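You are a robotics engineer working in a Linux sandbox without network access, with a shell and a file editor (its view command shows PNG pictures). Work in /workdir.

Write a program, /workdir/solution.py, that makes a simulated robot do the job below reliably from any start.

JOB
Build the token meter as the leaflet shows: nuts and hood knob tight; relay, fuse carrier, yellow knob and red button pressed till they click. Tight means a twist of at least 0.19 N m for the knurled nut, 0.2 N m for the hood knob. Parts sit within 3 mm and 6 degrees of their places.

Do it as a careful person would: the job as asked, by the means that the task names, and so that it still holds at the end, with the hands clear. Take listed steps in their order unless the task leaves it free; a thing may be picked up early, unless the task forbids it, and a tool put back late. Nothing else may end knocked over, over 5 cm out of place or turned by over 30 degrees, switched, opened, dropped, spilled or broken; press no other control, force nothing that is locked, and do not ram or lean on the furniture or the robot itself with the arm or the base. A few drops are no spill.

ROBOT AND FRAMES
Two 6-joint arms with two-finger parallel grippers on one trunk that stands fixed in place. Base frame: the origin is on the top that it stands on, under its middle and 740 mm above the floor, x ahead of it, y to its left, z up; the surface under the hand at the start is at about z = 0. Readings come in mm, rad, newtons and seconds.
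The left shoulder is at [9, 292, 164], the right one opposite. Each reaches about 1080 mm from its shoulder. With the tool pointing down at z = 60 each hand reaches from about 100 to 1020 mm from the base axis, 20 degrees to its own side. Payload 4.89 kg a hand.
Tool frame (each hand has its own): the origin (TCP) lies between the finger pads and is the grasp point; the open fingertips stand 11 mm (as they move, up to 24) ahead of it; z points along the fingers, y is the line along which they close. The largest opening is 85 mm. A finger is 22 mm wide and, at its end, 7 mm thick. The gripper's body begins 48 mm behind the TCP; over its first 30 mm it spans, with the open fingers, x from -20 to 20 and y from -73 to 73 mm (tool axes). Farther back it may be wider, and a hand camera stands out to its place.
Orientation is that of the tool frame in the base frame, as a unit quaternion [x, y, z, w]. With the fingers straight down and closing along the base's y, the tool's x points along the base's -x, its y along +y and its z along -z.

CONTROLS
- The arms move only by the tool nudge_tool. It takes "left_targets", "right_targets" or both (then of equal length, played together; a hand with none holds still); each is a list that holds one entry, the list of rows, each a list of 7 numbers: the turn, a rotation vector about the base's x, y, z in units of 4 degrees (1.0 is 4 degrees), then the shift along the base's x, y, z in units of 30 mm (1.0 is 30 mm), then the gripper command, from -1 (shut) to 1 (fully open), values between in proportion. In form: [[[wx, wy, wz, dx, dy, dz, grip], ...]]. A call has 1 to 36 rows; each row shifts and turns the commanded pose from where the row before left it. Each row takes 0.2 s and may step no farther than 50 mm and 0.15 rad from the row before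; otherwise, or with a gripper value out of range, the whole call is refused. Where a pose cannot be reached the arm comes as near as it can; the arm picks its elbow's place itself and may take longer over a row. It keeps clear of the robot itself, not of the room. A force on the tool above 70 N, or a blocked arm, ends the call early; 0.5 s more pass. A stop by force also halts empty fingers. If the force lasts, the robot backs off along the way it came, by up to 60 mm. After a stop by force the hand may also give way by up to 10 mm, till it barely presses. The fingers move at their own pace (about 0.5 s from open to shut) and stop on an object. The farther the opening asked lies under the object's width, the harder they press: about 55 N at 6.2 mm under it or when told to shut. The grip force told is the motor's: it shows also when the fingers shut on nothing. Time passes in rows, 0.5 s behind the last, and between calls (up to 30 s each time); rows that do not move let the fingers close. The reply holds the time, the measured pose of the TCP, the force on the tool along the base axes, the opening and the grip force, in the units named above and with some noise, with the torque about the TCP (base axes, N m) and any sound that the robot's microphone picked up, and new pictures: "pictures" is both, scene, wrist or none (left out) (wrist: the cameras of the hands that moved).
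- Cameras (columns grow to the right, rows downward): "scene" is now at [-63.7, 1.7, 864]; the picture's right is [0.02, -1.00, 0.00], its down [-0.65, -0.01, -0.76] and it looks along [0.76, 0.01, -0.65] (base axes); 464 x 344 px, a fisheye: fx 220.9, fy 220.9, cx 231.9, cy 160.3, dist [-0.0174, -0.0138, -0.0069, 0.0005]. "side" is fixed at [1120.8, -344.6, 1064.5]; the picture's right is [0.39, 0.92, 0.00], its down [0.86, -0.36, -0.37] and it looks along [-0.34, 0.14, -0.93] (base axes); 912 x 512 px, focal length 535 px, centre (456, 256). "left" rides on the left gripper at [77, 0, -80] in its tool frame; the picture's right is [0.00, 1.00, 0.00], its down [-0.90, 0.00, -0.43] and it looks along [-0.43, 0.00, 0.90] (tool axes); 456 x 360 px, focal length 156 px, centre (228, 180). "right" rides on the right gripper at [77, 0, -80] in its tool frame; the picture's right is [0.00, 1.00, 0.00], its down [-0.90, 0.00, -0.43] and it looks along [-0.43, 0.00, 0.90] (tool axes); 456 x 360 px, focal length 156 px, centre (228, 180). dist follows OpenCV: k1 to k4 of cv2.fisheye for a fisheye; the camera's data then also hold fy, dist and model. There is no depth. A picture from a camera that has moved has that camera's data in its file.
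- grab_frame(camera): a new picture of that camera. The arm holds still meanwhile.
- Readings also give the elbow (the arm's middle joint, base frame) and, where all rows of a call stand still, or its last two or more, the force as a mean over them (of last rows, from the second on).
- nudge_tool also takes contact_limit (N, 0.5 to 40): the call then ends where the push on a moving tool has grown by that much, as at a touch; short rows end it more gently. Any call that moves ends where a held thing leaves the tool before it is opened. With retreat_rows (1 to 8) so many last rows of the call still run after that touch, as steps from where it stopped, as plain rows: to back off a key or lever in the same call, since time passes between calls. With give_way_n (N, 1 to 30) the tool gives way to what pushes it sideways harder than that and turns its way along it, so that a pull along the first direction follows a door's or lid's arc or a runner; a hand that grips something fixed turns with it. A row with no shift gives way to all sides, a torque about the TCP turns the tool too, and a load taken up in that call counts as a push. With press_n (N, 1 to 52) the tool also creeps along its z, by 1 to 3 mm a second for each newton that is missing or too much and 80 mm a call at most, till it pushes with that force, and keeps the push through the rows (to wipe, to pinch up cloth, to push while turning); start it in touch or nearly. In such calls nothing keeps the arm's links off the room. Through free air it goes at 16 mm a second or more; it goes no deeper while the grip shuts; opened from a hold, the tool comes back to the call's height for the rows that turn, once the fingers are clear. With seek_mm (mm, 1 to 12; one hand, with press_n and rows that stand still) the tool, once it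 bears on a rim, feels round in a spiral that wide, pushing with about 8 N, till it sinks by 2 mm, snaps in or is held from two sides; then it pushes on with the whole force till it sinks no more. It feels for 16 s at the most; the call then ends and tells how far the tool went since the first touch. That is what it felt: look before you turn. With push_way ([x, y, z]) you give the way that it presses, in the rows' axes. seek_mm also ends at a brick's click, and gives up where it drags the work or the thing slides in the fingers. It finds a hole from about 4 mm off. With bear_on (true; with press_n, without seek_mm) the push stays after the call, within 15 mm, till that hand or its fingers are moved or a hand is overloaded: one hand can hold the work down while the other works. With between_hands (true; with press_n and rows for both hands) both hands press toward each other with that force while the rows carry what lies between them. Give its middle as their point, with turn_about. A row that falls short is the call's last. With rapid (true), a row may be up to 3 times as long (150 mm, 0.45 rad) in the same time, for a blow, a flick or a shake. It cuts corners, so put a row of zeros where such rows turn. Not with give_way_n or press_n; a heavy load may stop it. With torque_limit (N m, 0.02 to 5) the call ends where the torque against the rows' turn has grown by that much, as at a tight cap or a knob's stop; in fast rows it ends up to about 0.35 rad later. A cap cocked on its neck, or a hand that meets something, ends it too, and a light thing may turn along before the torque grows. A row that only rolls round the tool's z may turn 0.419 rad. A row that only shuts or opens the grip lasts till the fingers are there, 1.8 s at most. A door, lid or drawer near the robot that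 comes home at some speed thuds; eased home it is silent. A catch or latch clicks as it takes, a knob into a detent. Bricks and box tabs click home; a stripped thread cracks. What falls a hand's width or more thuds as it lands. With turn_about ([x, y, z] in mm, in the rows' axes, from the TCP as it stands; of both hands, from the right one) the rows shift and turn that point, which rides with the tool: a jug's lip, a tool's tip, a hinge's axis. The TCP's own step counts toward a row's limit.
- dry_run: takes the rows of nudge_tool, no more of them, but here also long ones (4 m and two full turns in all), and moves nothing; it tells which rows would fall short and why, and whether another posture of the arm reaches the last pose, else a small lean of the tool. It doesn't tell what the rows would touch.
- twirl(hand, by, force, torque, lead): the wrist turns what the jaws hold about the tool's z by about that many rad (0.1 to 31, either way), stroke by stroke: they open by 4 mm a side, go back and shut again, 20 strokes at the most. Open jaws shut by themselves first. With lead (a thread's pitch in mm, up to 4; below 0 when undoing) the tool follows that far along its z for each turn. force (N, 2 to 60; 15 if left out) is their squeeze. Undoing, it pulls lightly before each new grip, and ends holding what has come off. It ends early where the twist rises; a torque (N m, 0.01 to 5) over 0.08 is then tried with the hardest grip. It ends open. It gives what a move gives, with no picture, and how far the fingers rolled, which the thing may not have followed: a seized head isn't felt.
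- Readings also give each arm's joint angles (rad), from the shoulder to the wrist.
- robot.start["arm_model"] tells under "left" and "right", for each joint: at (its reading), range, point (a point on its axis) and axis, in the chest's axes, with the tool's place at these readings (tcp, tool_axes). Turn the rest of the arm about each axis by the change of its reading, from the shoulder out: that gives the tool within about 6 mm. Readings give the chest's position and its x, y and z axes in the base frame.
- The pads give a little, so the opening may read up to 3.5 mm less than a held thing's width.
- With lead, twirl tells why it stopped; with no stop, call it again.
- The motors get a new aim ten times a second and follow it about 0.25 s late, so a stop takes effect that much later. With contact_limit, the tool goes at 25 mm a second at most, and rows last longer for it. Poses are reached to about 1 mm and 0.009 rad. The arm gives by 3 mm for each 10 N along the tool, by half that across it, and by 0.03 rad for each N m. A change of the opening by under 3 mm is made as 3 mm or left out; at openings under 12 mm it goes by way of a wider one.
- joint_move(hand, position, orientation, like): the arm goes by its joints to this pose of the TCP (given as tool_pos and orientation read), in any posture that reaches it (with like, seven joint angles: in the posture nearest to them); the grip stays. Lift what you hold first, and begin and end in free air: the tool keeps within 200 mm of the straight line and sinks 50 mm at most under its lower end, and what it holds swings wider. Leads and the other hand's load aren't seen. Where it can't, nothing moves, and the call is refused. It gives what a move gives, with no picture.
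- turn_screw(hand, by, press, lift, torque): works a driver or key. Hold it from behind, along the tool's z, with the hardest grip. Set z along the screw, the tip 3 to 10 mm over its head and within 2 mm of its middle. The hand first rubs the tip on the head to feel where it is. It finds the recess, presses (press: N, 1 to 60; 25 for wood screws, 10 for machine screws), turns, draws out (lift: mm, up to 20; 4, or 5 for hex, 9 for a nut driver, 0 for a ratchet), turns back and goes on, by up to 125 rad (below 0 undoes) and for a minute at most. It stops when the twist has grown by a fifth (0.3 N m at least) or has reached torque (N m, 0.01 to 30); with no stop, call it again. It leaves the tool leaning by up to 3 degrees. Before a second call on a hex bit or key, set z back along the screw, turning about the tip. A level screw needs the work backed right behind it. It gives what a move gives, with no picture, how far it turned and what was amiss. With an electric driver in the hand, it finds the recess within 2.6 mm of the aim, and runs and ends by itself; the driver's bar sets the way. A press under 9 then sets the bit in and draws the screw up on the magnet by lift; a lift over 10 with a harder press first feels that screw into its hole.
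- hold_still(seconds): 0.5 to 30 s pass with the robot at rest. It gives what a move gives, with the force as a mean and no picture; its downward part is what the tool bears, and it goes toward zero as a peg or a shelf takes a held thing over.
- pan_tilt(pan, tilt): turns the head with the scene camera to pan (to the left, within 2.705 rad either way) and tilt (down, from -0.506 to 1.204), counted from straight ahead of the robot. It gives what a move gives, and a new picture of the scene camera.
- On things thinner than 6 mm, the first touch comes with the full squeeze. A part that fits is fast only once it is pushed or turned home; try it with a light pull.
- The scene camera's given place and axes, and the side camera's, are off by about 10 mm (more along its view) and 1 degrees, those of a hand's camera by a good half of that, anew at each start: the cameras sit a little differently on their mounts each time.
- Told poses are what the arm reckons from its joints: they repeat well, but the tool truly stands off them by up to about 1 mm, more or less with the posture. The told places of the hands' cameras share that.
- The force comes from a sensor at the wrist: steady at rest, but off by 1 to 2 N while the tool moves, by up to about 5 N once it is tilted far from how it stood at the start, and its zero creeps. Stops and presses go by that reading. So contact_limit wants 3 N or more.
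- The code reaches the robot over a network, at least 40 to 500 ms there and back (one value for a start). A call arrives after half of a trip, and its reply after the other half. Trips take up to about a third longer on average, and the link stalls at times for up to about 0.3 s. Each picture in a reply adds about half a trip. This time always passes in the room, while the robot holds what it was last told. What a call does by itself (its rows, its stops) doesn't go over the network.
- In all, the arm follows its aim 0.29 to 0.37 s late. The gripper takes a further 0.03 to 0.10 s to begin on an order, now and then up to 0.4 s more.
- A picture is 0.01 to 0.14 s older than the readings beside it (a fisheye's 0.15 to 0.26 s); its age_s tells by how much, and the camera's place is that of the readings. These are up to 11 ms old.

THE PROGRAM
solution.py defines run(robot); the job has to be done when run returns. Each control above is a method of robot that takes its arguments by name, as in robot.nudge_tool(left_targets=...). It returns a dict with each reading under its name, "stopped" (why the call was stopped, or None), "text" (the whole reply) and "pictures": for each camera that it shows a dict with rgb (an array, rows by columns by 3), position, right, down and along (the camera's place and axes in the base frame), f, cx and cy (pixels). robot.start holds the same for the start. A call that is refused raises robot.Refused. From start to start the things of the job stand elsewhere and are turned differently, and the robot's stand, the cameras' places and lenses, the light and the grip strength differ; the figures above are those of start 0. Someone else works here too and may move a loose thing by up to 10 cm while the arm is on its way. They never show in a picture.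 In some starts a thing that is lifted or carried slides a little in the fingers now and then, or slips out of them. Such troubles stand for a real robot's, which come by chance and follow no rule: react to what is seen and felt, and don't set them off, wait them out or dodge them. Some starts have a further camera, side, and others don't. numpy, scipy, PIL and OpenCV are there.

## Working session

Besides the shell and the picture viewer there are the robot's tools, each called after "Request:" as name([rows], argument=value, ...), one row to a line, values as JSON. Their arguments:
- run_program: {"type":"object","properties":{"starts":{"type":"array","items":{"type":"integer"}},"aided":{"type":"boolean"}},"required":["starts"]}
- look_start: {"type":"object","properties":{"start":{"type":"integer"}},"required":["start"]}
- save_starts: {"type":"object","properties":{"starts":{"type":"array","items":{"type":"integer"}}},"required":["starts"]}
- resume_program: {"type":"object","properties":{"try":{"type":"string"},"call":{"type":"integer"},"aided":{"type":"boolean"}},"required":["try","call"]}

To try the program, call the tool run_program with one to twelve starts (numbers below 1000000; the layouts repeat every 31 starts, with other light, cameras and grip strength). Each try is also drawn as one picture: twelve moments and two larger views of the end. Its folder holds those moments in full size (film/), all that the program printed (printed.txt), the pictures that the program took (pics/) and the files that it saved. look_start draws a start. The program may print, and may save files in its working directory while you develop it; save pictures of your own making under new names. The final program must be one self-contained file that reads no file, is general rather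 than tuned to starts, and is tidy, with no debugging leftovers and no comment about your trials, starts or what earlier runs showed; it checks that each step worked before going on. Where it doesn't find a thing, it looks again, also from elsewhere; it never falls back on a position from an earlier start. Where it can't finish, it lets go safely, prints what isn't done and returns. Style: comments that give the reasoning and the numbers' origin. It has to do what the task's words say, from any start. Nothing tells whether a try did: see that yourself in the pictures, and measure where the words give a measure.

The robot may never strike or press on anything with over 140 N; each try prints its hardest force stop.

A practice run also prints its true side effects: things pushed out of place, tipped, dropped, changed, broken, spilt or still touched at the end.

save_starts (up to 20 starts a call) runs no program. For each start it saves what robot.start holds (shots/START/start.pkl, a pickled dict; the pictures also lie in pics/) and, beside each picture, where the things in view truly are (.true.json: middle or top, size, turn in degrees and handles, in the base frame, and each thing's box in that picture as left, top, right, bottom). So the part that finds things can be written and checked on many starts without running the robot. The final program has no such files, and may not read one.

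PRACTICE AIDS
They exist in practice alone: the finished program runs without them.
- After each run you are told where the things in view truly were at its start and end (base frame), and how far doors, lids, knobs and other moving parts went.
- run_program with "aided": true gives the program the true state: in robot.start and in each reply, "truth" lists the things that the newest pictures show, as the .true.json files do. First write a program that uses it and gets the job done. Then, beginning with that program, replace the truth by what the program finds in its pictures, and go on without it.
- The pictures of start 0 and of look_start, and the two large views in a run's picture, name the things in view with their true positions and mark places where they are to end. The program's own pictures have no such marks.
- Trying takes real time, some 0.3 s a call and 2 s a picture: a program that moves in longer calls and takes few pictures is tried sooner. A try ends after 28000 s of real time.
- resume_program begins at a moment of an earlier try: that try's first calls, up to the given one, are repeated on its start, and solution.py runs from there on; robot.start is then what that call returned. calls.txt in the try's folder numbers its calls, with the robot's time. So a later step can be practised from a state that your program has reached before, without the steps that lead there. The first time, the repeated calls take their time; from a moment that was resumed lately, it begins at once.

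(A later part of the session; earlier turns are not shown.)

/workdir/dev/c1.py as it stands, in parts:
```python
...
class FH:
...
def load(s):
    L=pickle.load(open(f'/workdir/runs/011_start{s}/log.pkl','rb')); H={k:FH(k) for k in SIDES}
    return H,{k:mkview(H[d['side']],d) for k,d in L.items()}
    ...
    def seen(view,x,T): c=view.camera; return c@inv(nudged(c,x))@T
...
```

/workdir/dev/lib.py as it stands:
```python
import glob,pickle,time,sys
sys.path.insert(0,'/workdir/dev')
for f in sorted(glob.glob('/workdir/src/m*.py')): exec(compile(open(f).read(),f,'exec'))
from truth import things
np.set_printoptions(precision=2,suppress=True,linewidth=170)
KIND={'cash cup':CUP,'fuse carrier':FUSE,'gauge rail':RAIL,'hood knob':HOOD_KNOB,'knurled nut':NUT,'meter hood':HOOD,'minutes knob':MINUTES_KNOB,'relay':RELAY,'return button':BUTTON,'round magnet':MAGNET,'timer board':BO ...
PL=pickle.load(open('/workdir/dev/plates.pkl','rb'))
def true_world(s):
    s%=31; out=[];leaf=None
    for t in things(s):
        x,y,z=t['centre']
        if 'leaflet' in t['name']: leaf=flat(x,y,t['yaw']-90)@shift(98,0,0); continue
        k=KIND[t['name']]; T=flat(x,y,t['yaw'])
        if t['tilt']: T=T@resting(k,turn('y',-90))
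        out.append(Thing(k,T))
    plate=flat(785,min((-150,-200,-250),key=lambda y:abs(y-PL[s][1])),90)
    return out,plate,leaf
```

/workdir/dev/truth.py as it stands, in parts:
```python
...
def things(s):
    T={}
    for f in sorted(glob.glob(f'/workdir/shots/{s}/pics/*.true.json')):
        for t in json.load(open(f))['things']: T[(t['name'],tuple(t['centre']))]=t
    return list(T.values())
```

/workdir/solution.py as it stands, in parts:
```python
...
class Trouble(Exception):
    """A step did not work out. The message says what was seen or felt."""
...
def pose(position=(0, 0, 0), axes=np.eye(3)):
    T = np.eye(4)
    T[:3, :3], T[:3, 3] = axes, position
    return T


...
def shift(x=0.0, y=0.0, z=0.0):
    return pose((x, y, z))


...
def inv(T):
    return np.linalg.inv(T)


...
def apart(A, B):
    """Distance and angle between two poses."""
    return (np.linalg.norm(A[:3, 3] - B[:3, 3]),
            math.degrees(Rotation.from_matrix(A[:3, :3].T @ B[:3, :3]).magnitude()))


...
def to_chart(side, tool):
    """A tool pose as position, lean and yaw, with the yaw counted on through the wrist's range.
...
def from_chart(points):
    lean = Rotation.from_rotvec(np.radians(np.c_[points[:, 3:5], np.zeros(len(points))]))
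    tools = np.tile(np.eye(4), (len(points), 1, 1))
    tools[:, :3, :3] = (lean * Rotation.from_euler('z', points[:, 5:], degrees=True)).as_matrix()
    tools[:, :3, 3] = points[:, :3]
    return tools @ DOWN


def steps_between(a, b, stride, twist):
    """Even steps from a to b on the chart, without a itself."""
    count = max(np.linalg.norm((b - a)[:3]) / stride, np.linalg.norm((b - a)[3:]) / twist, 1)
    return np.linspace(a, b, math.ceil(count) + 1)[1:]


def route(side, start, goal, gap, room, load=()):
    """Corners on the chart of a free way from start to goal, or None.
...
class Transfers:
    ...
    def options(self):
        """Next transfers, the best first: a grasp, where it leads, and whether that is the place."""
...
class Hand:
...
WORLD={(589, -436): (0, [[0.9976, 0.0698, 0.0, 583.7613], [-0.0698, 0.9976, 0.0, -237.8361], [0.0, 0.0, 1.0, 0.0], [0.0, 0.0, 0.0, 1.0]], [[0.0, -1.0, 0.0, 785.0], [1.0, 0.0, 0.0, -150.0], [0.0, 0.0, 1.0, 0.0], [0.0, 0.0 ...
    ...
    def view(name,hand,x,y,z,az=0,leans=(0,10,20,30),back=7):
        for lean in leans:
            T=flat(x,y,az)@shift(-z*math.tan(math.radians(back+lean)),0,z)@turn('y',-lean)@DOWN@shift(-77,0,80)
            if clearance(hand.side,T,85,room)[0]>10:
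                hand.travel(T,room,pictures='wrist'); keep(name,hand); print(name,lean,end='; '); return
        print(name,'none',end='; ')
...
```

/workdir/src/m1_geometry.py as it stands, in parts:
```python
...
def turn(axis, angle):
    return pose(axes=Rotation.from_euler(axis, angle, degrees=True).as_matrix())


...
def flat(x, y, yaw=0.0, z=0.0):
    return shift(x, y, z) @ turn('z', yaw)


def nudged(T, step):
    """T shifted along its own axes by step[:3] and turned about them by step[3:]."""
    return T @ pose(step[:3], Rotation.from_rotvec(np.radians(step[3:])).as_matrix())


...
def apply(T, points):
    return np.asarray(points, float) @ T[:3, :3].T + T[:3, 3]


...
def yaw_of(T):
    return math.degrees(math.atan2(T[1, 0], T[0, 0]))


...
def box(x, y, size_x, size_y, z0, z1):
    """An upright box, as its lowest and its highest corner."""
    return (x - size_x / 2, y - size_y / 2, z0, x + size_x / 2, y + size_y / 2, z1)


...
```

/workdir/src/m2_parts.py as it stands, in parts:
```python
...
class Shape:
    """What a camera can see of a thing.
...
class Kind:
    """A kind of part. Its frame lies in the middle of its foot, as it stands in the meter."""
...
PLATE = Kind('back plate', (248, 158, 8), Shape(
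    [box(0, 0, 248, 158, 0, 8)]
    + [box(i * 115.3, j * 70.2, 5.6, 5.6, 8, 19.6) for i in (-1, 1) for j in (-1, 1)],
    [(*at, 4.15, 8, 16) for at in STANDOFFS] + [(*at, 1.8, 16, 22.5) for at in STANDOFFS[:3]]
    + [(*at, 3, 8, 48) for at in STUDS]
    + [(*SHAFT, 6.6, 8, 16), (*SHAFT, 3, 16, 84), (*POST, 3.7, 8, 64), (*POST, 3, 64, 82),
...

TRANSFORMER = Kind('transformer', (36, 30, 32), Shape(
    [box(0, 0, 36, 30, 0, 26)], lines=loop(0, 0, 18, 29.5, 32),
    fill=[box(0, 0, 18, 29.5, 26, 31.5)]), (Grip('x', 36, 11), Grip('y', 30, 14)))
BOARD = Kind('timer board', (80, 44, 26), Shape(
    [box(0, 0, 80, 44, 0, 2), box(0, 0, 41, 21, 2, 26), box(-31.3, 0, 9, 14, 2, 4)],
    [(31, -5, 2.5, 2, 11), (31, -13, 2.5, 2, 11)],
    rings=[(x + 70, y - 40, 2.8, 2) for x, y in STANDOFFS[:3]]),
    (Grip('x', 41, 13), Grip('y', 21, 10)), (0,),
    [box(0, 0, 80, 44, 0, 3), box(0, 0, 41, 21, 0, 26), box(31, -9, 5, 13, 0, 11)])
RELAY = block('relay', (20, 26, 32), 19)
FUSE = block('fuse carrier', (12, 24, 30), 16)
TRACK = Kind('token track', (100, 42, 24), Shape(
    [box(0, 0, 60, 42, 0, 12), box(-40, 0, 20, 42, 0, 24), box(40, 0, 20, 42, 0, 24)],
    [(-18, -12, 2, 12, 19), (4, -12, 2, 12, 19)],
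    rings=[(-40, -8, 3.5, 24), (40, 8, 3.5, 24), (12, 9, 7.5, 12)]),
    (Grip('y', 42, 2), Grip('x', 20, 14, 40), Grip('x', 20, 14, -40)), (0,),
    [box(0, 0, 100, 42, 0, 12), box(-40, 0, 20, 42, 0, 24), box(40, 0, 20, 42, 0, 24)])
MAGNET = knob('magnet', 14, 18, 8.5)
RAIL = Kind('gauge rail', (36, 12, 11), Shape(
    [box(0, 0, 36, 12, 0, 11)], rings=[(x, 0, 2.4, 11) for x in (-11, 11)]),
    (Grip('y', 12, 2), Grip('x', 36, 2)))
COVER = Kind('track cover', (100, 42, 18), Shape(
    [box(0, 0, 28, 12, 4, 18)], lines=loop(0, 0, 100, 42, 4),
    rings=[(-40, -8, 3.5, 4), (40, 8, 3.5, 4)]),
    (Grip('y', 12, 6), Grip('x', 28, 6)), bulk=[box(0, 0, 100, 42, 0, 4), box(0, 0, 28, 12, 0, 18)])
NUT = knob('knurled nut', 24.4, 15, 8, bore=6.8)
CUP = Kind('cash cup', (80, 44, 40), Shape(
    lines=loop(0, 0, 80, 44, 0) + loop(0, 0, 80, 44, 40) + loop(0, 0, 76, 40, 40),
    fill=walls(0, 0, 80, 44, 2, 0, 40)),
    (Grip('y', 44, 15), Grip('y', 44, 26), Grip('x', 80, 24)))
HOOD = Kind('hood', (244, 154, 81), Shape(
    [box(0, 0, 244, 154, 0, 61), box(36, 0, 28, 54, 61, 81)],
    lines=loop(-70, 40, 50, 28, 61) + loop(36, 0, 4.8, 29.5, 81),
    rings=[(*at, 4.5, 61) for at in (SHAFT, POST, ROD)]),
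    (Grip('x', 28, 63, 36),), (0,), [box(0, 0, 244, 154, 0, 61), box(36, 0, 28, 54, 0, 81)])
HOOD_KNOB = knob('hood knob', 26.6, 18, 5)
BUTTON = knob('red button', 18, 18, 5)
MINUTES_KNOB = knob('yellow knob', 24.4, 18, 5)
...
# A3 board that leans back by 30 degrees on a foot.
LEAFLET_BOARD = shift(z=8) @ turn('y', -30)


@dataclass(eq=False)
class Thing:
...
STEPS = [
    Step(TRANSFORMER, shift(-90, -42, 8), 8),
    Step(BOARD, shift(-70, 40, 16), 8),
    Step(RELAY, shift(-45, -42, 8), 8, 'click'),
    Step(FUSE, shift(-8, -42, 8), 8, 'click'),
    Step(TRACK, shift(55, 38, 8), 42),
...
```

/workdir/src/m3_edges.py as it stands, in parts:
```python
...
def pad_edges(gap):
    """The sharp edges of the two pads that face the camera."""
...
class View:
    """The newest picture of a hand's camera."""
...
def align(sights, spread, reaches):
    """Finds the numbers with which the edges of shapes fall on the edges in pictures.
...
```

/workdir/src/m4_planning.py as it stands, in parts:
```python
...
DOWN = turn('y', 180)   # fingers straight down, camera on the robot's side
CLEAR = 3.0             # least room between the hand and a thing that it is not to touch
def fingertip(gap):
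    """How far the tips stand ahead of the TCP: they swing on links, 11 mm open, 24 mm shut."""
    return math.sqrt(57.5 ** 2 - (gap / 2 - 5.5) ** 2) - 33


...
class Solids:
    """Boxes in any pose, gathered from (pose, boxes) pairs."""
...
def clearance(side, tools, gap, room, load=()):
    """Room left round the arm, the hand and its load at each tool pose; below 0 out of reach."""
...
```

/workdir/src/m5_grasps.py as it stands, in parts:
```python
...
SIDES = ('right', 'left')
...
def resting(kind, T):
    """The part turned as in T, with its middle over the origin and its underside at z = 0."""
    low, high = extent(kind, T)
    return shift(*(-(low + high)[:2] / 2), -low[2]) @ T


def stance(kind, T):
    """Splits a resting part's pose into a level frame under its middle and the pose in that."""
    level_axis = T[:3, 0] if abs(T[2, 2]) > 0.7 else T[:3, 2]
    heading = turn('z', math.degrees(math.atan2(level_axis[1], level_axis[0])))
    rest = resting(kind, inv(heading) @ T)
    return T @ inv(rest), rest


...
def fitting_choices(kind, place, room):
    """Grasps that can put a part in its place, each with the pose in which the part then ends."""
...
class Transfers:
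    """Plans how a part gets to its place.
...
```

```bash
cd /workdir
cat > src/m6_hand.py <<'E'


# ---------------------------------------------------------------- one hand

class Hand:
    """Moves one arm and keeps its last readings."""

    def __init__(self, robot, side):
        self.robot, self.side = robot, side
        self.opening = 85.0
        self.mount = np.eye(4)   # how the camera truly sits, seen from where it is told to be
        self.load = []
        self.read(robot.start, halted=True)

    def read(self, reply, halted=False):
        self.reply = reply
        axes = Rotation.from_quat(reply[f'{self.side}_orientation']).as_matrix()
        self.tool = pose(reply[f'{self.side}_tool_pos'], axes)
        self.gap = reply[f'{self.side}_finger_gap']
        self.force = np.array(reply[f'{self.side}_ft_force'])
        if halted:
            self.aim = self.tool
        return reply

    def send(self, tools, **options):
        """Runs through the poses, one row each. Returns why it stopped early, or None."""
        tools = list(tools)
        while tools:
            rows, last = [], self.aim
            for tool in tools[:36]:
                spin = Rotation.from_matrix(tool[:3, :3] @ last[:3, :3].T).as_rotvec(degrees=True)
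                step = tool[:3, 3] - last[:3, 3]
                rows.append([*(spin / 4).tolist(), *(step / 30).tolist(), self.opening / 42.5 - 1])
                last = tool
            tools = tools[36:]
            now = {key: value for key, value in options.items() if key != 'pictures' or not tools}
            reply = self.robot.nudge_tool(**{f'{self.side}_targets': [rows]}, **now)
            self.aim = last
            self.read(reply, halted=bool(reply['stopped']) or 'press_n' in options)
            if reply['stopped']:
                return reply['stopped']
        return None

    def line(self, goal, stride):
        a, b = to_chart(self.side, self.aim), to_chart(self.side, goal)
        return list(from_chart(steps_between(a, b, stride, 6)))

    def move(self, goal, stride=20, **options):
        return self.send(self.line(goal, stride), **options)

    def rise(self, height, stride=10, **options):
        return self.move(shift(z=height) @ self.aim, stride, **options)

    def lower(self, height, limit=5):
        """Goes straight down till the TCP is at that height or the hand feels a touch."""
        return self.rise(height - self.tool[2, 3], 2, contact_limit=limit)

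    def grip(self, opening):
        self.opening = min(max(opening, 0.0), 85.0)
        self.send([self.aim] * 2)

    def settle(self, goal):
        """Aims beside the goal till the tool stands on it: the joints stick by up to 1 mm."""
        for _ in range(6):
            miss = inv(self.tool) @ goal
            if np.hypot(*(goal - self.tool)[:2, 3]) < 0.25 and apart(self.tool, goal)[1] < 0.4:
                break
            self.move(self.aim @ miss, 8)
        note('settle', _, (self.tool - goal)[:3, 3], apart(self.tool, goal)[1])  #D

    def travel(self, goal, room, **options):
        """Goes to the goal by a way that is clear of the room."""
        corners = route(self.side, self.aim, goal, max(self.gap, self.opening), room, self.load)
        if corners is None:
            raise Trouble(f'the {self.side} hand has no free way to {goal[:3, 3].round()}')
        tools = []
        for a, b in zip(corners, corners[1:]):
            # The arm follows 0.3 s late and would cut a corner at which the rows do not wait.
            leg = list(from_chart(steps_between(a, b, 25 if self.load else 35, 6)))
            tools += leg + leg[-1:]
        stopped = self.send(tools, **options)
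        if stopped:
            raise Trouble(f'the {self.side} hand was stopped on its way: {stopped}')

    def look(self, goal, room):
        self.travel(goal, room, pictures='wrist')
        return View(self)
E
cat > dev/hooks.py <<'E'


# ---- DEV HOOKS
import pickle, time as _time, traceback, base64, zlib
np.set_printoptions(precision=2, suppress=True, linewidth=200)
_LOG = []
CALLS = [0]
VIEWS = []
def note(*a):
    with open('log.txt', 'a') as f:
        print(f'[{CALLS[0]}]', *[round(float(x), 2) if isinstance(x, (float, np.floating)) else x for x in a], file=f)
def six(T): return np.r_[T[:3, 3], Rotation.from_matrix(T[:3, :3]).as_rotvec(degrees=True)]
def keep(tag, view, **more):
    ok, png = cv2.imencode('.png', view.rgb.astype(np.uint8))
    with open('views.pkl', 'ab') as f:
        pickle.dump(dict(tag=tag, call=CALLS[0], png=png, told=view.told, mount=view.hand.mount, tool=view.tool, gap=view.gap, side=view.hand.side, f=view.focal, **more), f)
class Spy:
    def __init__(self, robot): self._r = robot; self.start = robot.start; self.Refused = robot.Refused; self.truth = robot.start.get('truth')
    def __getattr__(self, name):
        fn = getattr(self._r, name)
        def call(**kw):
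            r = fn(**kw); CALLS[0] += 1
            if r.get('truth'): self.truth = r['truth']
            side = kw.get('hand') or ('left' if 'left_targets' in kw else 'right')
            opts = {k: v for k, v in kw.items() if 'targets' not in k}
            rows = kw.get(side + '_targets')
            with open('text.txt', 'a') as f: print(f'[{CALLS[0]}]', name, opts, r['text'], file=f)
            if side + '_tool_pos' in r:
                sounds = [l for l in r['text'].split('\n') if 'click' in l or 'thud' in l or 'sound' in l or 'crack' in l]
                note('   ', name[:5], side[0], len(rows[0]) if rows else '', opts or '', 't', r['time_s'], r[side + '_tool_pos'], 'F', r[side + '_ft_force'], 'gap', r[side + '_finger_gap'], r[side + '_grip_force'], r['stopped'] or '', sounds or '')
            return r
        return call
E
cat > build.py <<'E'
import glob,sys,re
mode=sys.argv[1]
src=''.join(open(f).read() for f in sorted(glob.glob('/workdir/src/m*.py')))
if mode=='final':
    src=''.join(l for l in src.splitlines(True) if not l.rstrip().endswith('#D'))
else:
    src+=open('/workdir/dev/hooks.py').read()
    for f in sys.argv[2:]: src+='\n'+open('/workdir/dev/'+f).read()
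compile(src,'solution.py','exec')
open('/workdir/solution.py','w').write(src)
print(len(src.splitlines()),'lines')
E
cat runs/011_start3/calls.txt | head -5; cat dev/e5.py | head -40
```

```text
1 1.7 s nudge_tool
2 4.0 s nudge_tool
3 6.9 s nudge_tool
4 9.0 s nudge_tool
5 11.8 s nudge_tool
import pickle
class H:
    def __init__(s,robot,side):
        s.robot,s.side,s.grip=robot,side,1.0; s.read(robot.start); s.aim=s.T.copy()
    def read(s,r):
        s.r=r; s.T=pose(r[s.side+'_tool_pos'],Rotation.from_quat(r[s.side+'_orientation']).as_matrix()); s.F=np.array(r[s.side+'_ft_force'])
    def go(s,T,stride=40,still=0,**k):
        P=from_chart(steps_between(to_chart(s.side,s.aim),to_chart(s.side,T),stride,7)); rows=[];A=s.aim
        for B in P:
            rows.append([*np.degrees(Rotation.from_matrix(B[:3,:3]@A[:3,:3].T).as_rotvec())/4,*(B[:3,3]-A[:3,3])/30,s.grip]);A=B
        rows+=[[0]*6+[s.grip]]*still
        for i in range(0,len(rows),36):
            r=s.robot.nudge_tool(**{s.side+'_targets':[[[float(x) for x in w] for w in rows[i:i+36]]]},**k); s.read(r)
            if r['stopped']: s.aim=s.T.copy(); return r
        s.aim=T; return r
def tl(x,y,z,lean=0,az=0): return flat(x,y,az,z)@turn('y',-lean)@DOWN
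def dists(side,T,leaf):
    room=Solids([(leaf@LEAFLET_BOARD,[box(-2,0,4,420,0,297)])])
    links=arm_posture(side,T[None])[0]; out=[]
    for n,(a,b,r) in zip('up el fore w1 w2 w3'.split(),links):
        d=room.distance_to_points(np.linspace(np.reshape(a,(-1,3))[0],b[0],101)); out.append(f'{n} {d.min():.1f}@{d.argmin()}')
    return ' '.join(out)
def creep(h,f,leaf,n=70):
    h.go(shift(z=90)@f(0)); h.go(f(0),still=2); last=''
    for k in range(1,n):
        if arm_posture(h.side,f(k)[None])[2][0]<-4: print('  reach end',last); break
        r=h.go(f(k)); e=apart(h.T,f(k))
        if r['stopped'] or e[0]>2.2:
            print('  before',last); print('  TOUCH',k,np.round(e,1),dists(h.side,f(k),leaf),r['stopped']); break
        last=dists(h.side,f(k),leaf)
    else: print('  no touch',last)
    h.go(f(max(k-8,0))); h.go(shift(z=90)@f(0))
def run(robot):
    h=H(robot,'right'); g=H(robot,'left')
    key=tuple(round(x) for x in robot.start['right_tool_pos'][:2]); s=KEYS[key]; leaf=np.array(LEAF[s])
    h.go(shift(z=380-h.T[2,3])@h.aim); g.go(shift(z=380-g.T[2,3])@g.aim); g.go(tl(500,450,380))
    y=leaf[1,3]-40
    if s==0:
        h.grip=-1
        for dx in (-185,-165,-150,-135,-90):
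```

```bash
cd /workdir && cat > src/m7_bench.py <<'E'


# ---------------------------------------------------------------- what stands where

def as_seen(view, change, T):
    """The pose that looks to the view as T would look to its camera moved by that change."""
    return view.camera @ inv(nudged(view.camera, change)) @ T


def calibrate_on_fingers(hand, views):
    """Finds how the camera sits on the hand from where it sees the pads."""
    def fit(mount, spread, reaches):
        hand.mount = mount
        change, share = align(lambda x: [(v, pad_edges(v.gap), as_seen(v, x, v.tool), ())
                                         for v in views], spread, reaches)
        return share, nudged(mount, change)

    starts = itertools.product(range(-12, 13, 4), range(-12, 13, 4), range(-18, 19, 9))
    rough = max((fit(shift(*start), (8, 8, 12, 0.1, 0.1, 0.1), (6, 4, 2)) for start in starts),
                key=lambda found: found[0])
    share, hand.mount = fit(rough[1], (8, 8, 12, 0.6, 0.6, 0.6), (2, 1.5, 1.5))
    note('mount', hand.side, six(hand.mount), share)  #D


class Bench:
    """The leaflet, the plate and the parts, as they were last seen."""

    def __init__(self):
        self.leaflet = self.plate = None
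        self.things = []

    def room(self, *without):
        return Solids([(t.pose, t.kind.bulk) for t in (self.leaflet, *self.things)
                       if t not in without])

    def screens(self, view, thing):
        """What may hide the thing in that view."""
        near = [t for t in self.things if t is not thing and t.kind.size[2] > 0
                and apart(t.pose, thing.pose)[0] < 60 + max(t.kind.size) + max(thing.kind.size)]
        return [(view.tool, view.fingers), *((t.pose, t.kind.shape) for t in near)]

    def refine(self, thing, views, reaches=(6, 4, 3, 2, 1.5, 1.5)):
        """Fits a part that rests on the mat. Returns its pose and the share of its edges found."""
        level, rest = stance(thing.kind, thing.pose)
        level = flat(*level[:2, 3], yaw_of(level))
        screens = [self.screens(view, thing) for view in views]
        x, share = align(lambda x: [(view, thing.kind.shape, level @ flat(*x) @ rest, hiding)
                                    for view, hiding in zip(views, screens)], (5, 5, 5, 0.3), reaches)
        note('refine', thing.kind.name, x, share)  #D
        return level @ flat(*x) @ rest, share

    def refine_meter(self, view):
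        """Fits the plate with all that is on it as one body.

        The arm's reckoning is off by up to 1 mm, differently in each posture, so the meter is
        measured anew from where the hand is to work.
        """
        fitted = [t for t in self.things if t.fitted]
        screens = [self.screens(view, t) for t in fitted]
        plate = self.plate.pose

        def moved(x, T):
            return plate @ flat(*x) @ inv(plate) @ T

        x, share = align(lambda x: [(view, t.kind.shape, moved(x, t.pose), hiding)
                                    for t, hiding in zip(fitted, screens)],
                         (1, 1, 0.2, 0.3), (2.5, 1.5, 1.5))
        for t in fitted:
            t.pose = moved(x, t.pose)
        note('meter', x, share, six(self.plate.pose))  #D
        return share
E
cat > src/m8_job.py <<'E'


# ---------------------------------------------------------------- the job

PARKED = {'left': shift(500, 450, 380) @ DOWN, 'right': shift(560, -600, 340) @ DOWN}
CAMERA = shift(77, 0, -80)


def overlooks(point, height, headings=(0, 40, -40, 180)):
    """Tool poses from which the camera sees the point from about that high, the steepest first."""
    for lean, heading in itertools.product((0, 10, 20, 30, 40), headings):
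        back = height * math.tan(math.radians(7 + lean))
        yield (flat(*point[:2], heading) @ shift(-back, 0, height) @ turn('y', -lean) @ DOWN
               @ inv(CAMERA))


class Job:
    def __init__(self, robot):
        self.robot = robot
        self.hands = {side: Hand(robot, side) for side in SIDES}
        self.bench = Bench()

    def use(self, side):
        """That hand, once the other one is out of its way."""
        for other in self.hands.values():
            if other.side != side and apart(other.aim, PARKED[other.side])[0] > 5:
                other.travel(PARKED[other.side], self.bench.room())
        return self.hands[side]

    def look(self, hand, tools, *without):
        """Takes a picture from the first of these poses that has room."""
        room = self.bench.room(*without)
        for tool in tools:
            if clearance(hand.side, tool, hand.opening, room, hand.load)[0] > 2 * CLEAR:
                return hand.look(tool, room)
        raise Trouble(f'the {hand.side} hand has no room for a look')

    def close_look(self, hand, tool):
        """Looks at what lies between the fingers of that pose, as squarely as there is room for."""
        return self.look(hand, (tool @ shift(-aside, 0, -back) for back in (50, 75, 100, 140)
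                                for aside in (65, 40, 20, 0)))

    def pick(self, thing, grasp):
        hand, bench, kind = self.use(grasp.side), self.bench, thing.kind
        hand.opening = 85.0
        first = self.close_look(hand, thing.pose @ grasp.tool)
        keep('close', first, kind=kind.name, pose=thing.pose)  #D
        thing.pose, share = bench.refine(thing, [first])
        if share < 0.3:
            raise Trouble(f'the {kind.name} is not where it was')
        hand.opening = min(grasp.gap + 20, 85)
        second = hand.look(shift(z=40) @ thing.pose @ grasp.tool, bench.room())
        keep('above', second, kind=kind.name, pose=thing.pose)  #D
        thing.pose, share = bench.refine(thing, [first, second], (3, 2, 1.5, 1.5))
        goal = thing.pose @ grasp.tool
        hand.opening = grasp.gap
        hand.move(shift(z=40) @ goal)
        hand.settle(shift(z=40) @ goal)
        if hand.lower(goal[2, 3]) and hand.tool[2, 3] > goal[2, 3] + 1.5:
            hand.rise(40)
            raise Trouble(f'the fingers met something over the {kind.name}')
        hand.grip(grasp.width - 8)
        if not -4.5 < hand.gap - grasp.width < 2:
            hand.grip(grasp.gap)
            hand.rise(40)
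            raise Trouble(f'the fingers closed to {hand.gap} mm on the {kind.name}')
        held = inv(hand.tool) @ thing.pose
        note('held', six(grasp.tool @ held))  #D
        # The pads square and centre the part across their faces.
        wanted = inv(grasp.tool)
        wanted[[0, 2], 3] = held[[0, 2], 3]
        hand.load = [(wanted, kind.bulk)]
        hand.rise(40, 5)
        return hand

    def look_at_load(self, hand, thing, tool):
        """Carries the part over that pose and measures how it sits in the fingers."""
        view = self.look(hand, (shift(z=z) @ tool for z in range(12, 120, 8)), thing)
        held = hand.load[0][0]
        centre = view.tool @ shift(z=fingertip(view.gap) - 8)
        x, share = align(lambda x: [(view, thing.kind.shape, nudged(centre, x) @ inv(centre)
                                     @ view.tool @ held, [(view.tool, view.fingers)])],
                         (2, 0.3, 1, 0.3, 2, 0.3), (4, 3, 2, 1.5, 1.5))
        note('in hand', thing.kind.name, x, share)  #D
        thing.pose = nudged(centre, x) @ inv(centre) @ view.tool @ held
        keep('held', view, kind=thing.kind.name, pose=thing.pose, nominal=view.tool @ held)  #D
        return view

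    def release(self, hand, thing, width, height=40):
        thing.pose = hand.tool @ hand.load[0][0]
        hand.grip(width + 7)
        hand.load = []
        hand.rise(height, 5)

    def set_down(self, hand, thing, grasp, spot):
        self.look_at_load(hand, thing, spot @ grasp.tool)
        goal = spot @ inv(hand.load[0][0])
        hand.lower(goal[2, 3] - 3, 4)
        note('set down', hand.tool[2, 3] - goal[2, 3])  #D
        self.release(hand, thing, grasp.width)
        thing.pose = spot

    def insert(self, hand, thing, grasp, end, step):
        bench = self.bench
        place = inv(bench.plate.pose) @ end
        view = self.look_at_load(hand, thing, shift(z=step.entry) @ end @ grasp.tool)
        bench.refine_meter(view)
        goal = bench.plate.pose @ place @ inv(hand.load[0][0])
        hand.move(shift(z=step.entry + 4) @ goal, 5)
        hand.settle(shift(z=step.entry + 4) @ goal)
        hand.lower(goal[2, 3] - 4)
        note('lowered', (hand.tool - goal)[:3, 3])  #D
        if hand.tool[2, 3] - goal[2, 3] > 1.2 or step.finish == 'click':
            hand.send([hand.aim] * 3, press_n=40 if step.finish == 'click' else 10, seek_mm=3)
            note('sought', (hand.tool - goal)[:3, 3], hand.reply['text'][-300:])  #D
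        if step.finish == 'screw':
            for _ in range(4):
                hand.read(self.robot.twirl(hand=hand.side, by=25, force=20, torque=0.3, lead=1.0), True)
                note('twirled', (hand.tool - goal)[:3, 3], hand.reply['text'][-300:])  #D
                if 'twist' in hand.reply['text']:
                    break
        self.release(hand, thing, grasp.width, max(40, 95 - hand.tool[2, 3]))
        thing.pose, thing.fitted = bench.plate.pose @ place, True
        hand.opening = 85.0
        view = self.close_look(hand, goal)
        bench.refine_meter(view)
        T, screens = thing.pose, bench.screens(view, thing)
        x, share = align(lambda x: [(view, thing.kind.shape, nudged(T, x), screens)],
                         (2, 2, 3, 2, 2, 2), (4, 3, 2, 1.5, 1.5))
        note('fitted', thing.kind.name, x, share)  #D
        keep('fitted', view, kind=thing.kind.name, pose=T, plate=bench.plate.pose)  #D

    def do(self, step):
        bench = self.bench
        thing = next(t for t in bench.things if t.kind is step.kind and not t.fitted)
        fits = list(fitting_choices(step.kind, bench.plate.pose @ step.place,
                                    bench.room(*bench.things)))
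        for _ in range(6):
            try:
                grasp, end, final = next(Transfers(thing, fits, bench.room(thing)).options())
                note('plan', thing.kind.name, grasp.side, grasp.lean, grasp.width, final, six(thing.pose), six(end))  #D
                hand = self.use(grasp.side)
                hand.opening = 85.0
                view = self.look(hand, overlooks(thing.pose[:3, 3], 260))
                keep('high', view, kind=thing.kind.name, pose=thing.pose)  #D
                if self.update(view):
                    continue
                self.pick(thing, grasp)
                if final:
                    return self.insert(hand, thing, grasp, end, step)
                self.set_down(hand, thing, grasp, end)
            except Trouble as trouble:
                note('TROUBLE', trouble)  #D
                if hand.load:
                    raise
        raise Trouble('too many tries')
E
python3 - <<'E'
import re
p='/workdir/src/m2_parts.py'; s=open(p).read()
s=s.replace('''LEAFLET_BOARD = shift(z=8) @ turn('y', -30)
''','''LEAFLET_BOARD = shift(z=8) @ turn('y', -30)
LEAFLET = Kind('leaflet', (2, 420, 297), Shape([box(-1, 0, 2, 420, 0, 297)]), turns=(0,),
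               bulk=[box(-2, 0, 6, 424, 0, 298)])
''')
open(p,'w').write(s)
E
cat > dev/aided.py <<'E'
TK={'cash cup':CUP,'fuse carrier':FUSE,'gauge rail':RAIL,'hood knob':HOOD_KNOB,'knurled nut':NUT,'meter hood':HOOD,'minutes knob':MINUTES_KNOB,'relay':RELAY,'return button':BUTTON,'round magnet':MAGNET,'timer board':BOARD,'token track':TRACK,'track cover':COVER,'transformer':TRANSFORMER}
KINDS_BY_NAME={k.name:k for k in [*TK.values(),PLATE,LEAFLET]}
def _update(self, view):
    changed=False
    for t in self.robot.truth or []:
        k=TK.get(t['name'])
        if k is None: continue
        c=np.array(t['centre']); mid=lambda th: apply(th.pose,(0,0,k.size[2]/2))
        same=[th for th in self.bench.things if th.kind is k]
        th=min(same,key=lambda th:np.linalg.norm(mid(th)-c))
        if np.linalg.norm(mid(th)-c)>3 and not th.fitted:
            note('MOVED',t,mid(th)); changed=True
            th.pose=flat(c[0],c[1],t['yaw'])@(resting(k,turn('y',-90)) if t['tilt']>45 else np.eye(4))
    return changed
Job.update=_update
def dump(job,k):
    st=dict(k=k,calls=CALLS[0],things=[(t.kind.name,t.pose,t.fitted) for t in job.bench.things],leaflet=job.bench.leaflet.pose,hands={s:(h.mount,h.aim,h.opening) for s,h in job.hands.items()})
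    with open('state.pkl','ab') as f: pickle.dump(st,f)
def restore(job,st):
    b=job.bench; b.things=[Thing(KINDS_BY_NAME[n],np.array(T),f) for n,T,f in st['things']]; b.plate=b.things[0]; b.leaflet=Thing(LEAFLET,np.array(st['leaflet']))
    for s,(m,a,o) in st['hands'].items(): h=job.hands[s]; h.mount,h.aim,h.opening=np.array(m),np.array(a),o
    CALLS[0]=st['calls']; return st['k']
def run(robot):
    robot=Spy(robot); job=Job(robot); b=job.bench; k0=0
    if 'STATE' in globals(): k0=restore(job,STATE)
    else:
        key=tuple(round(x) for x in robot.start['right_tool_pos'][:2]); s,leaf,plate,W=WORLD[key]
        b.leaflet=Thing(LEAFLET,np.array(leaf)@LEAFLET_BOARD); b.plate=Thing(PLATE,np.array(plate),True)
        b.things=[b.plate]+[Thing(KINDS_BY_NAME[n],np.array(T)) for n,T in W]
        for h in job.hands.values():
            v=View(h); h.opening=40; h.rise(400-h.tool[2,3],30,pictures='wrist'); calibrate_on_fingers(h,[v,View(h)]); h.opening=85
        h=job.use('right'); pv=[job.look(h,overlooks(b.plate.pose[:3,3],z,(az,))) for az,z in((0,260),(90,190),(-90,190),(150,220))]
        P=b.plate.pose
        x,q=align(lambda x:[(v,PLATE.shape,as_seen(v,x[:6],P@flat(*x[6:])),[(v.tool,v.fingers)]) for v in pv],[2,2,2,.4,.4,.4,5,5,2],(4,3,2,1.5,1.5))
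        h.mount=nudged(h.mount,x[:6]); b.plate.pose=P@flat(*x[6:]); note('plate',x,q)
    for k in range(k0,globals().get('LAST',len(STEPS))):
        dump(job,k); note('STEP',k,STEPS[k].kind.name)
        try: job.do(STEPS[k])
        except Exception as e:
            note(traceback.format_exc()); print('step',k,repr(e)); return
    dump(job,k+1)
E
echo "LAST=7" > dev/opt.py; python3 build.py dev world.txt opt.py aided.py
```

```text
1155 lines
```

Request:
run_program(starts=[0,3], aided=true)

```text
start 0: the program ran to its end; ended at 83 s after 23 calls; force stops 0; side effects: none; picture: runs/012_start0/film.png
truly, at the start (base frame, mm): timer board middle [723.0, -383.0, 13.0], turned 101.0 degrees; transformer middle [847.0, -331.0, 16.0], turned 103.0 degrees; token track middle [899.0, -547.0, 12.0], turned 51.0 degrees; gauge rail middle [930.0, -172.0, 6.0], turned -4.0 degrees; round magnet middle [943.0, -371.0, 9.0], turned 0.0 degrees; track cover middle [970.0, -89.0, 9.0], turned 89.0 degrees; cash cup middle [717.0, -526.0, 20.0], turned -177.0 degrees; meter hood middle [830.0, 85.0, 41.0], turned -3.0 degrees; relay middle [913.0, -449.0, 10.0], turned -85.0 degrees; fuse carrier middle [831.0, -405.0, 6.0], turned -115.0 degrees; knurled nut middle [665.0, -10.0, 8.0], turned -143.0 degrees; knurled nut middle [632.0, -134.0, 8.0], turned 57.0 degrees; hood knob middle [828.0, 209.0, 9.0], turned 165.0 degrees; minutes knob middle [601.0, -546.0, 9.0], turned 175.0 degrees; return button middle [742.0, 229.0, 9.0], turned -81.0 degrees; meter leaflet middle [486.0, -231.0, 133.0], turned 86.0 degrees
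truly, at the end (base frame, mm): timer board middle [723.0, -383.0, 13.0], turned 101.0 degrees; transformer middle [827.0, -231.0, 29.0], turned -90.0 degrees; token track middle [899.0, -547.0, 12.0], turned 51.0 degrees; gauge rail middle [930.0, -172.0, 6.0], turned -4.0 degrees; round magnet middle [943.0, -371.0, 9.0], turned 0.0 degrees; track cover middle [970.0, -89.0, 9.0], turned 89.0 degrees; cash cup middle [717.0, -526.0, 20.0], turned -177.0 degrees; meter hood middle [830.0, 85.0, 41.0], turned -3.0 degrees; relay middle [913.0, -449.0, 10.0], turned -85.0 degrees; fuse carrier middle [831.0, -405.0, 6.0], turned -115.0 degrees; knurled nut middle [665.0, -10.0, 8.0], turned -143.0 degrees; knurled nut middle [632.0, -134.0, 8.0], turned 57.0 degrees; hood knob middle [828.0, 209.0, 9.0], turned 165.0 degrees; minutes knob middle [601.0, -546.0, 9.0], turned 175.0 degrees; return button middle [742.0, 229.0, 9.0], turned -81.0 degrees; meter back plate middle [785.0, -150.0, 42.0], turned 90.0 degrees
step 0 Trouble('the right hand was stopped on its way: stopped in row 36 (right hand): the held thing left the tool; the commanded pose is now the measured one')

start 3: the program ran to its end; ended at 673 s after 264 calls; force stops 0; side effects: none; picture: runs/012_start3/film.png
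truly, at the start (base frame, mm): timer board middle [729.0, -417.0, 13.0], turned 52.0 degrees; transformer middle [867.0, -540.0, 16.0], turned 18.0 degrees; token track middle [981.0, -433.0, 12.0], turned 73.0 degrees; gauge rail middle [663.0, -150.0, 6.0], turned -104.0 degrees; round magnet middle [944.0, -56.0, 9.0], turned 124.0 degrees; track cover middle [917.0, -155.0, 9.0], turned 92.0 degrees; cash cup middle [840.0, -412.0, 20.0], turned 144.0 degrees; meter hood middle [717.0, 186.0, 41.0], turned -175.0 degrees; relay middle [652.0, -333.0, 10.0], turned -14.0 degrees; fuse carrier middle [924.0, -338.0, 6.0], turned 148.0 degrees; knurled nut middle [912.0, 313.0, 8.0], turned -81.0 degrees; knurled nut middle [712.0, 14.0, 8.0], turned -137.0 degrees; hood knob middle [868.0, 29.0, 9.0], turned 123.0 degrees; minutes knob middle [777.0, -549.0, 9.0], turned 13.0 degrees; return button middle [977.0, 8.0, 9.0], turned -160.0 degrees; meter leaflet middle [501.0, -279.0, 133.0], turned 90.0 degrees
truly, at the end (base frame, mm): timer board middle [746.0, -219.0, 29.0], turned 90.0 degrees; transformer middle [827.0, -240.0, 24.0], turned -90.0 degrees; token track middle [748.0, -94.0, 20.0], turned 90.0 degrees; gauge rail middle [760.0, -101.0, 26.0], turned 90.0 degrees; round magnet middle [738.0, -82.0, 22.0], turned 89.0 degrees; track cover middle [917.0, -155.0, 9.0], turned 92.0 degrees; cash cup middle [840.0, -412.0, 20.0], turned 144.0 degrees; meter hood middle [717.0, 186.0, 41.0], turned -175.0 degrees; relay middle [827.0, -196.0, 27.0], turned -90.0 degrees; fuse carrier middle [827.0, -158.0, 23.0], turned -90.0 degrees; knurled nut middle [912.0, 313.0, 8.0], turned -81.0 degrees; knurled nut middle [712.0, 14.0, 8.0], turned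 -137.0 degrees; hood knob middle [868.0, 29.0, 9.0], turned 123.0 degrees; minutes knob middle [777.0, -549.0, 9.0], turned 13.0 degrees; return button middle [977.0, 8.0, 9.0], turned -160.0 degrees; meter back plate middle [785.0, -150.0, 42.0], turned 90.0 degrees
```

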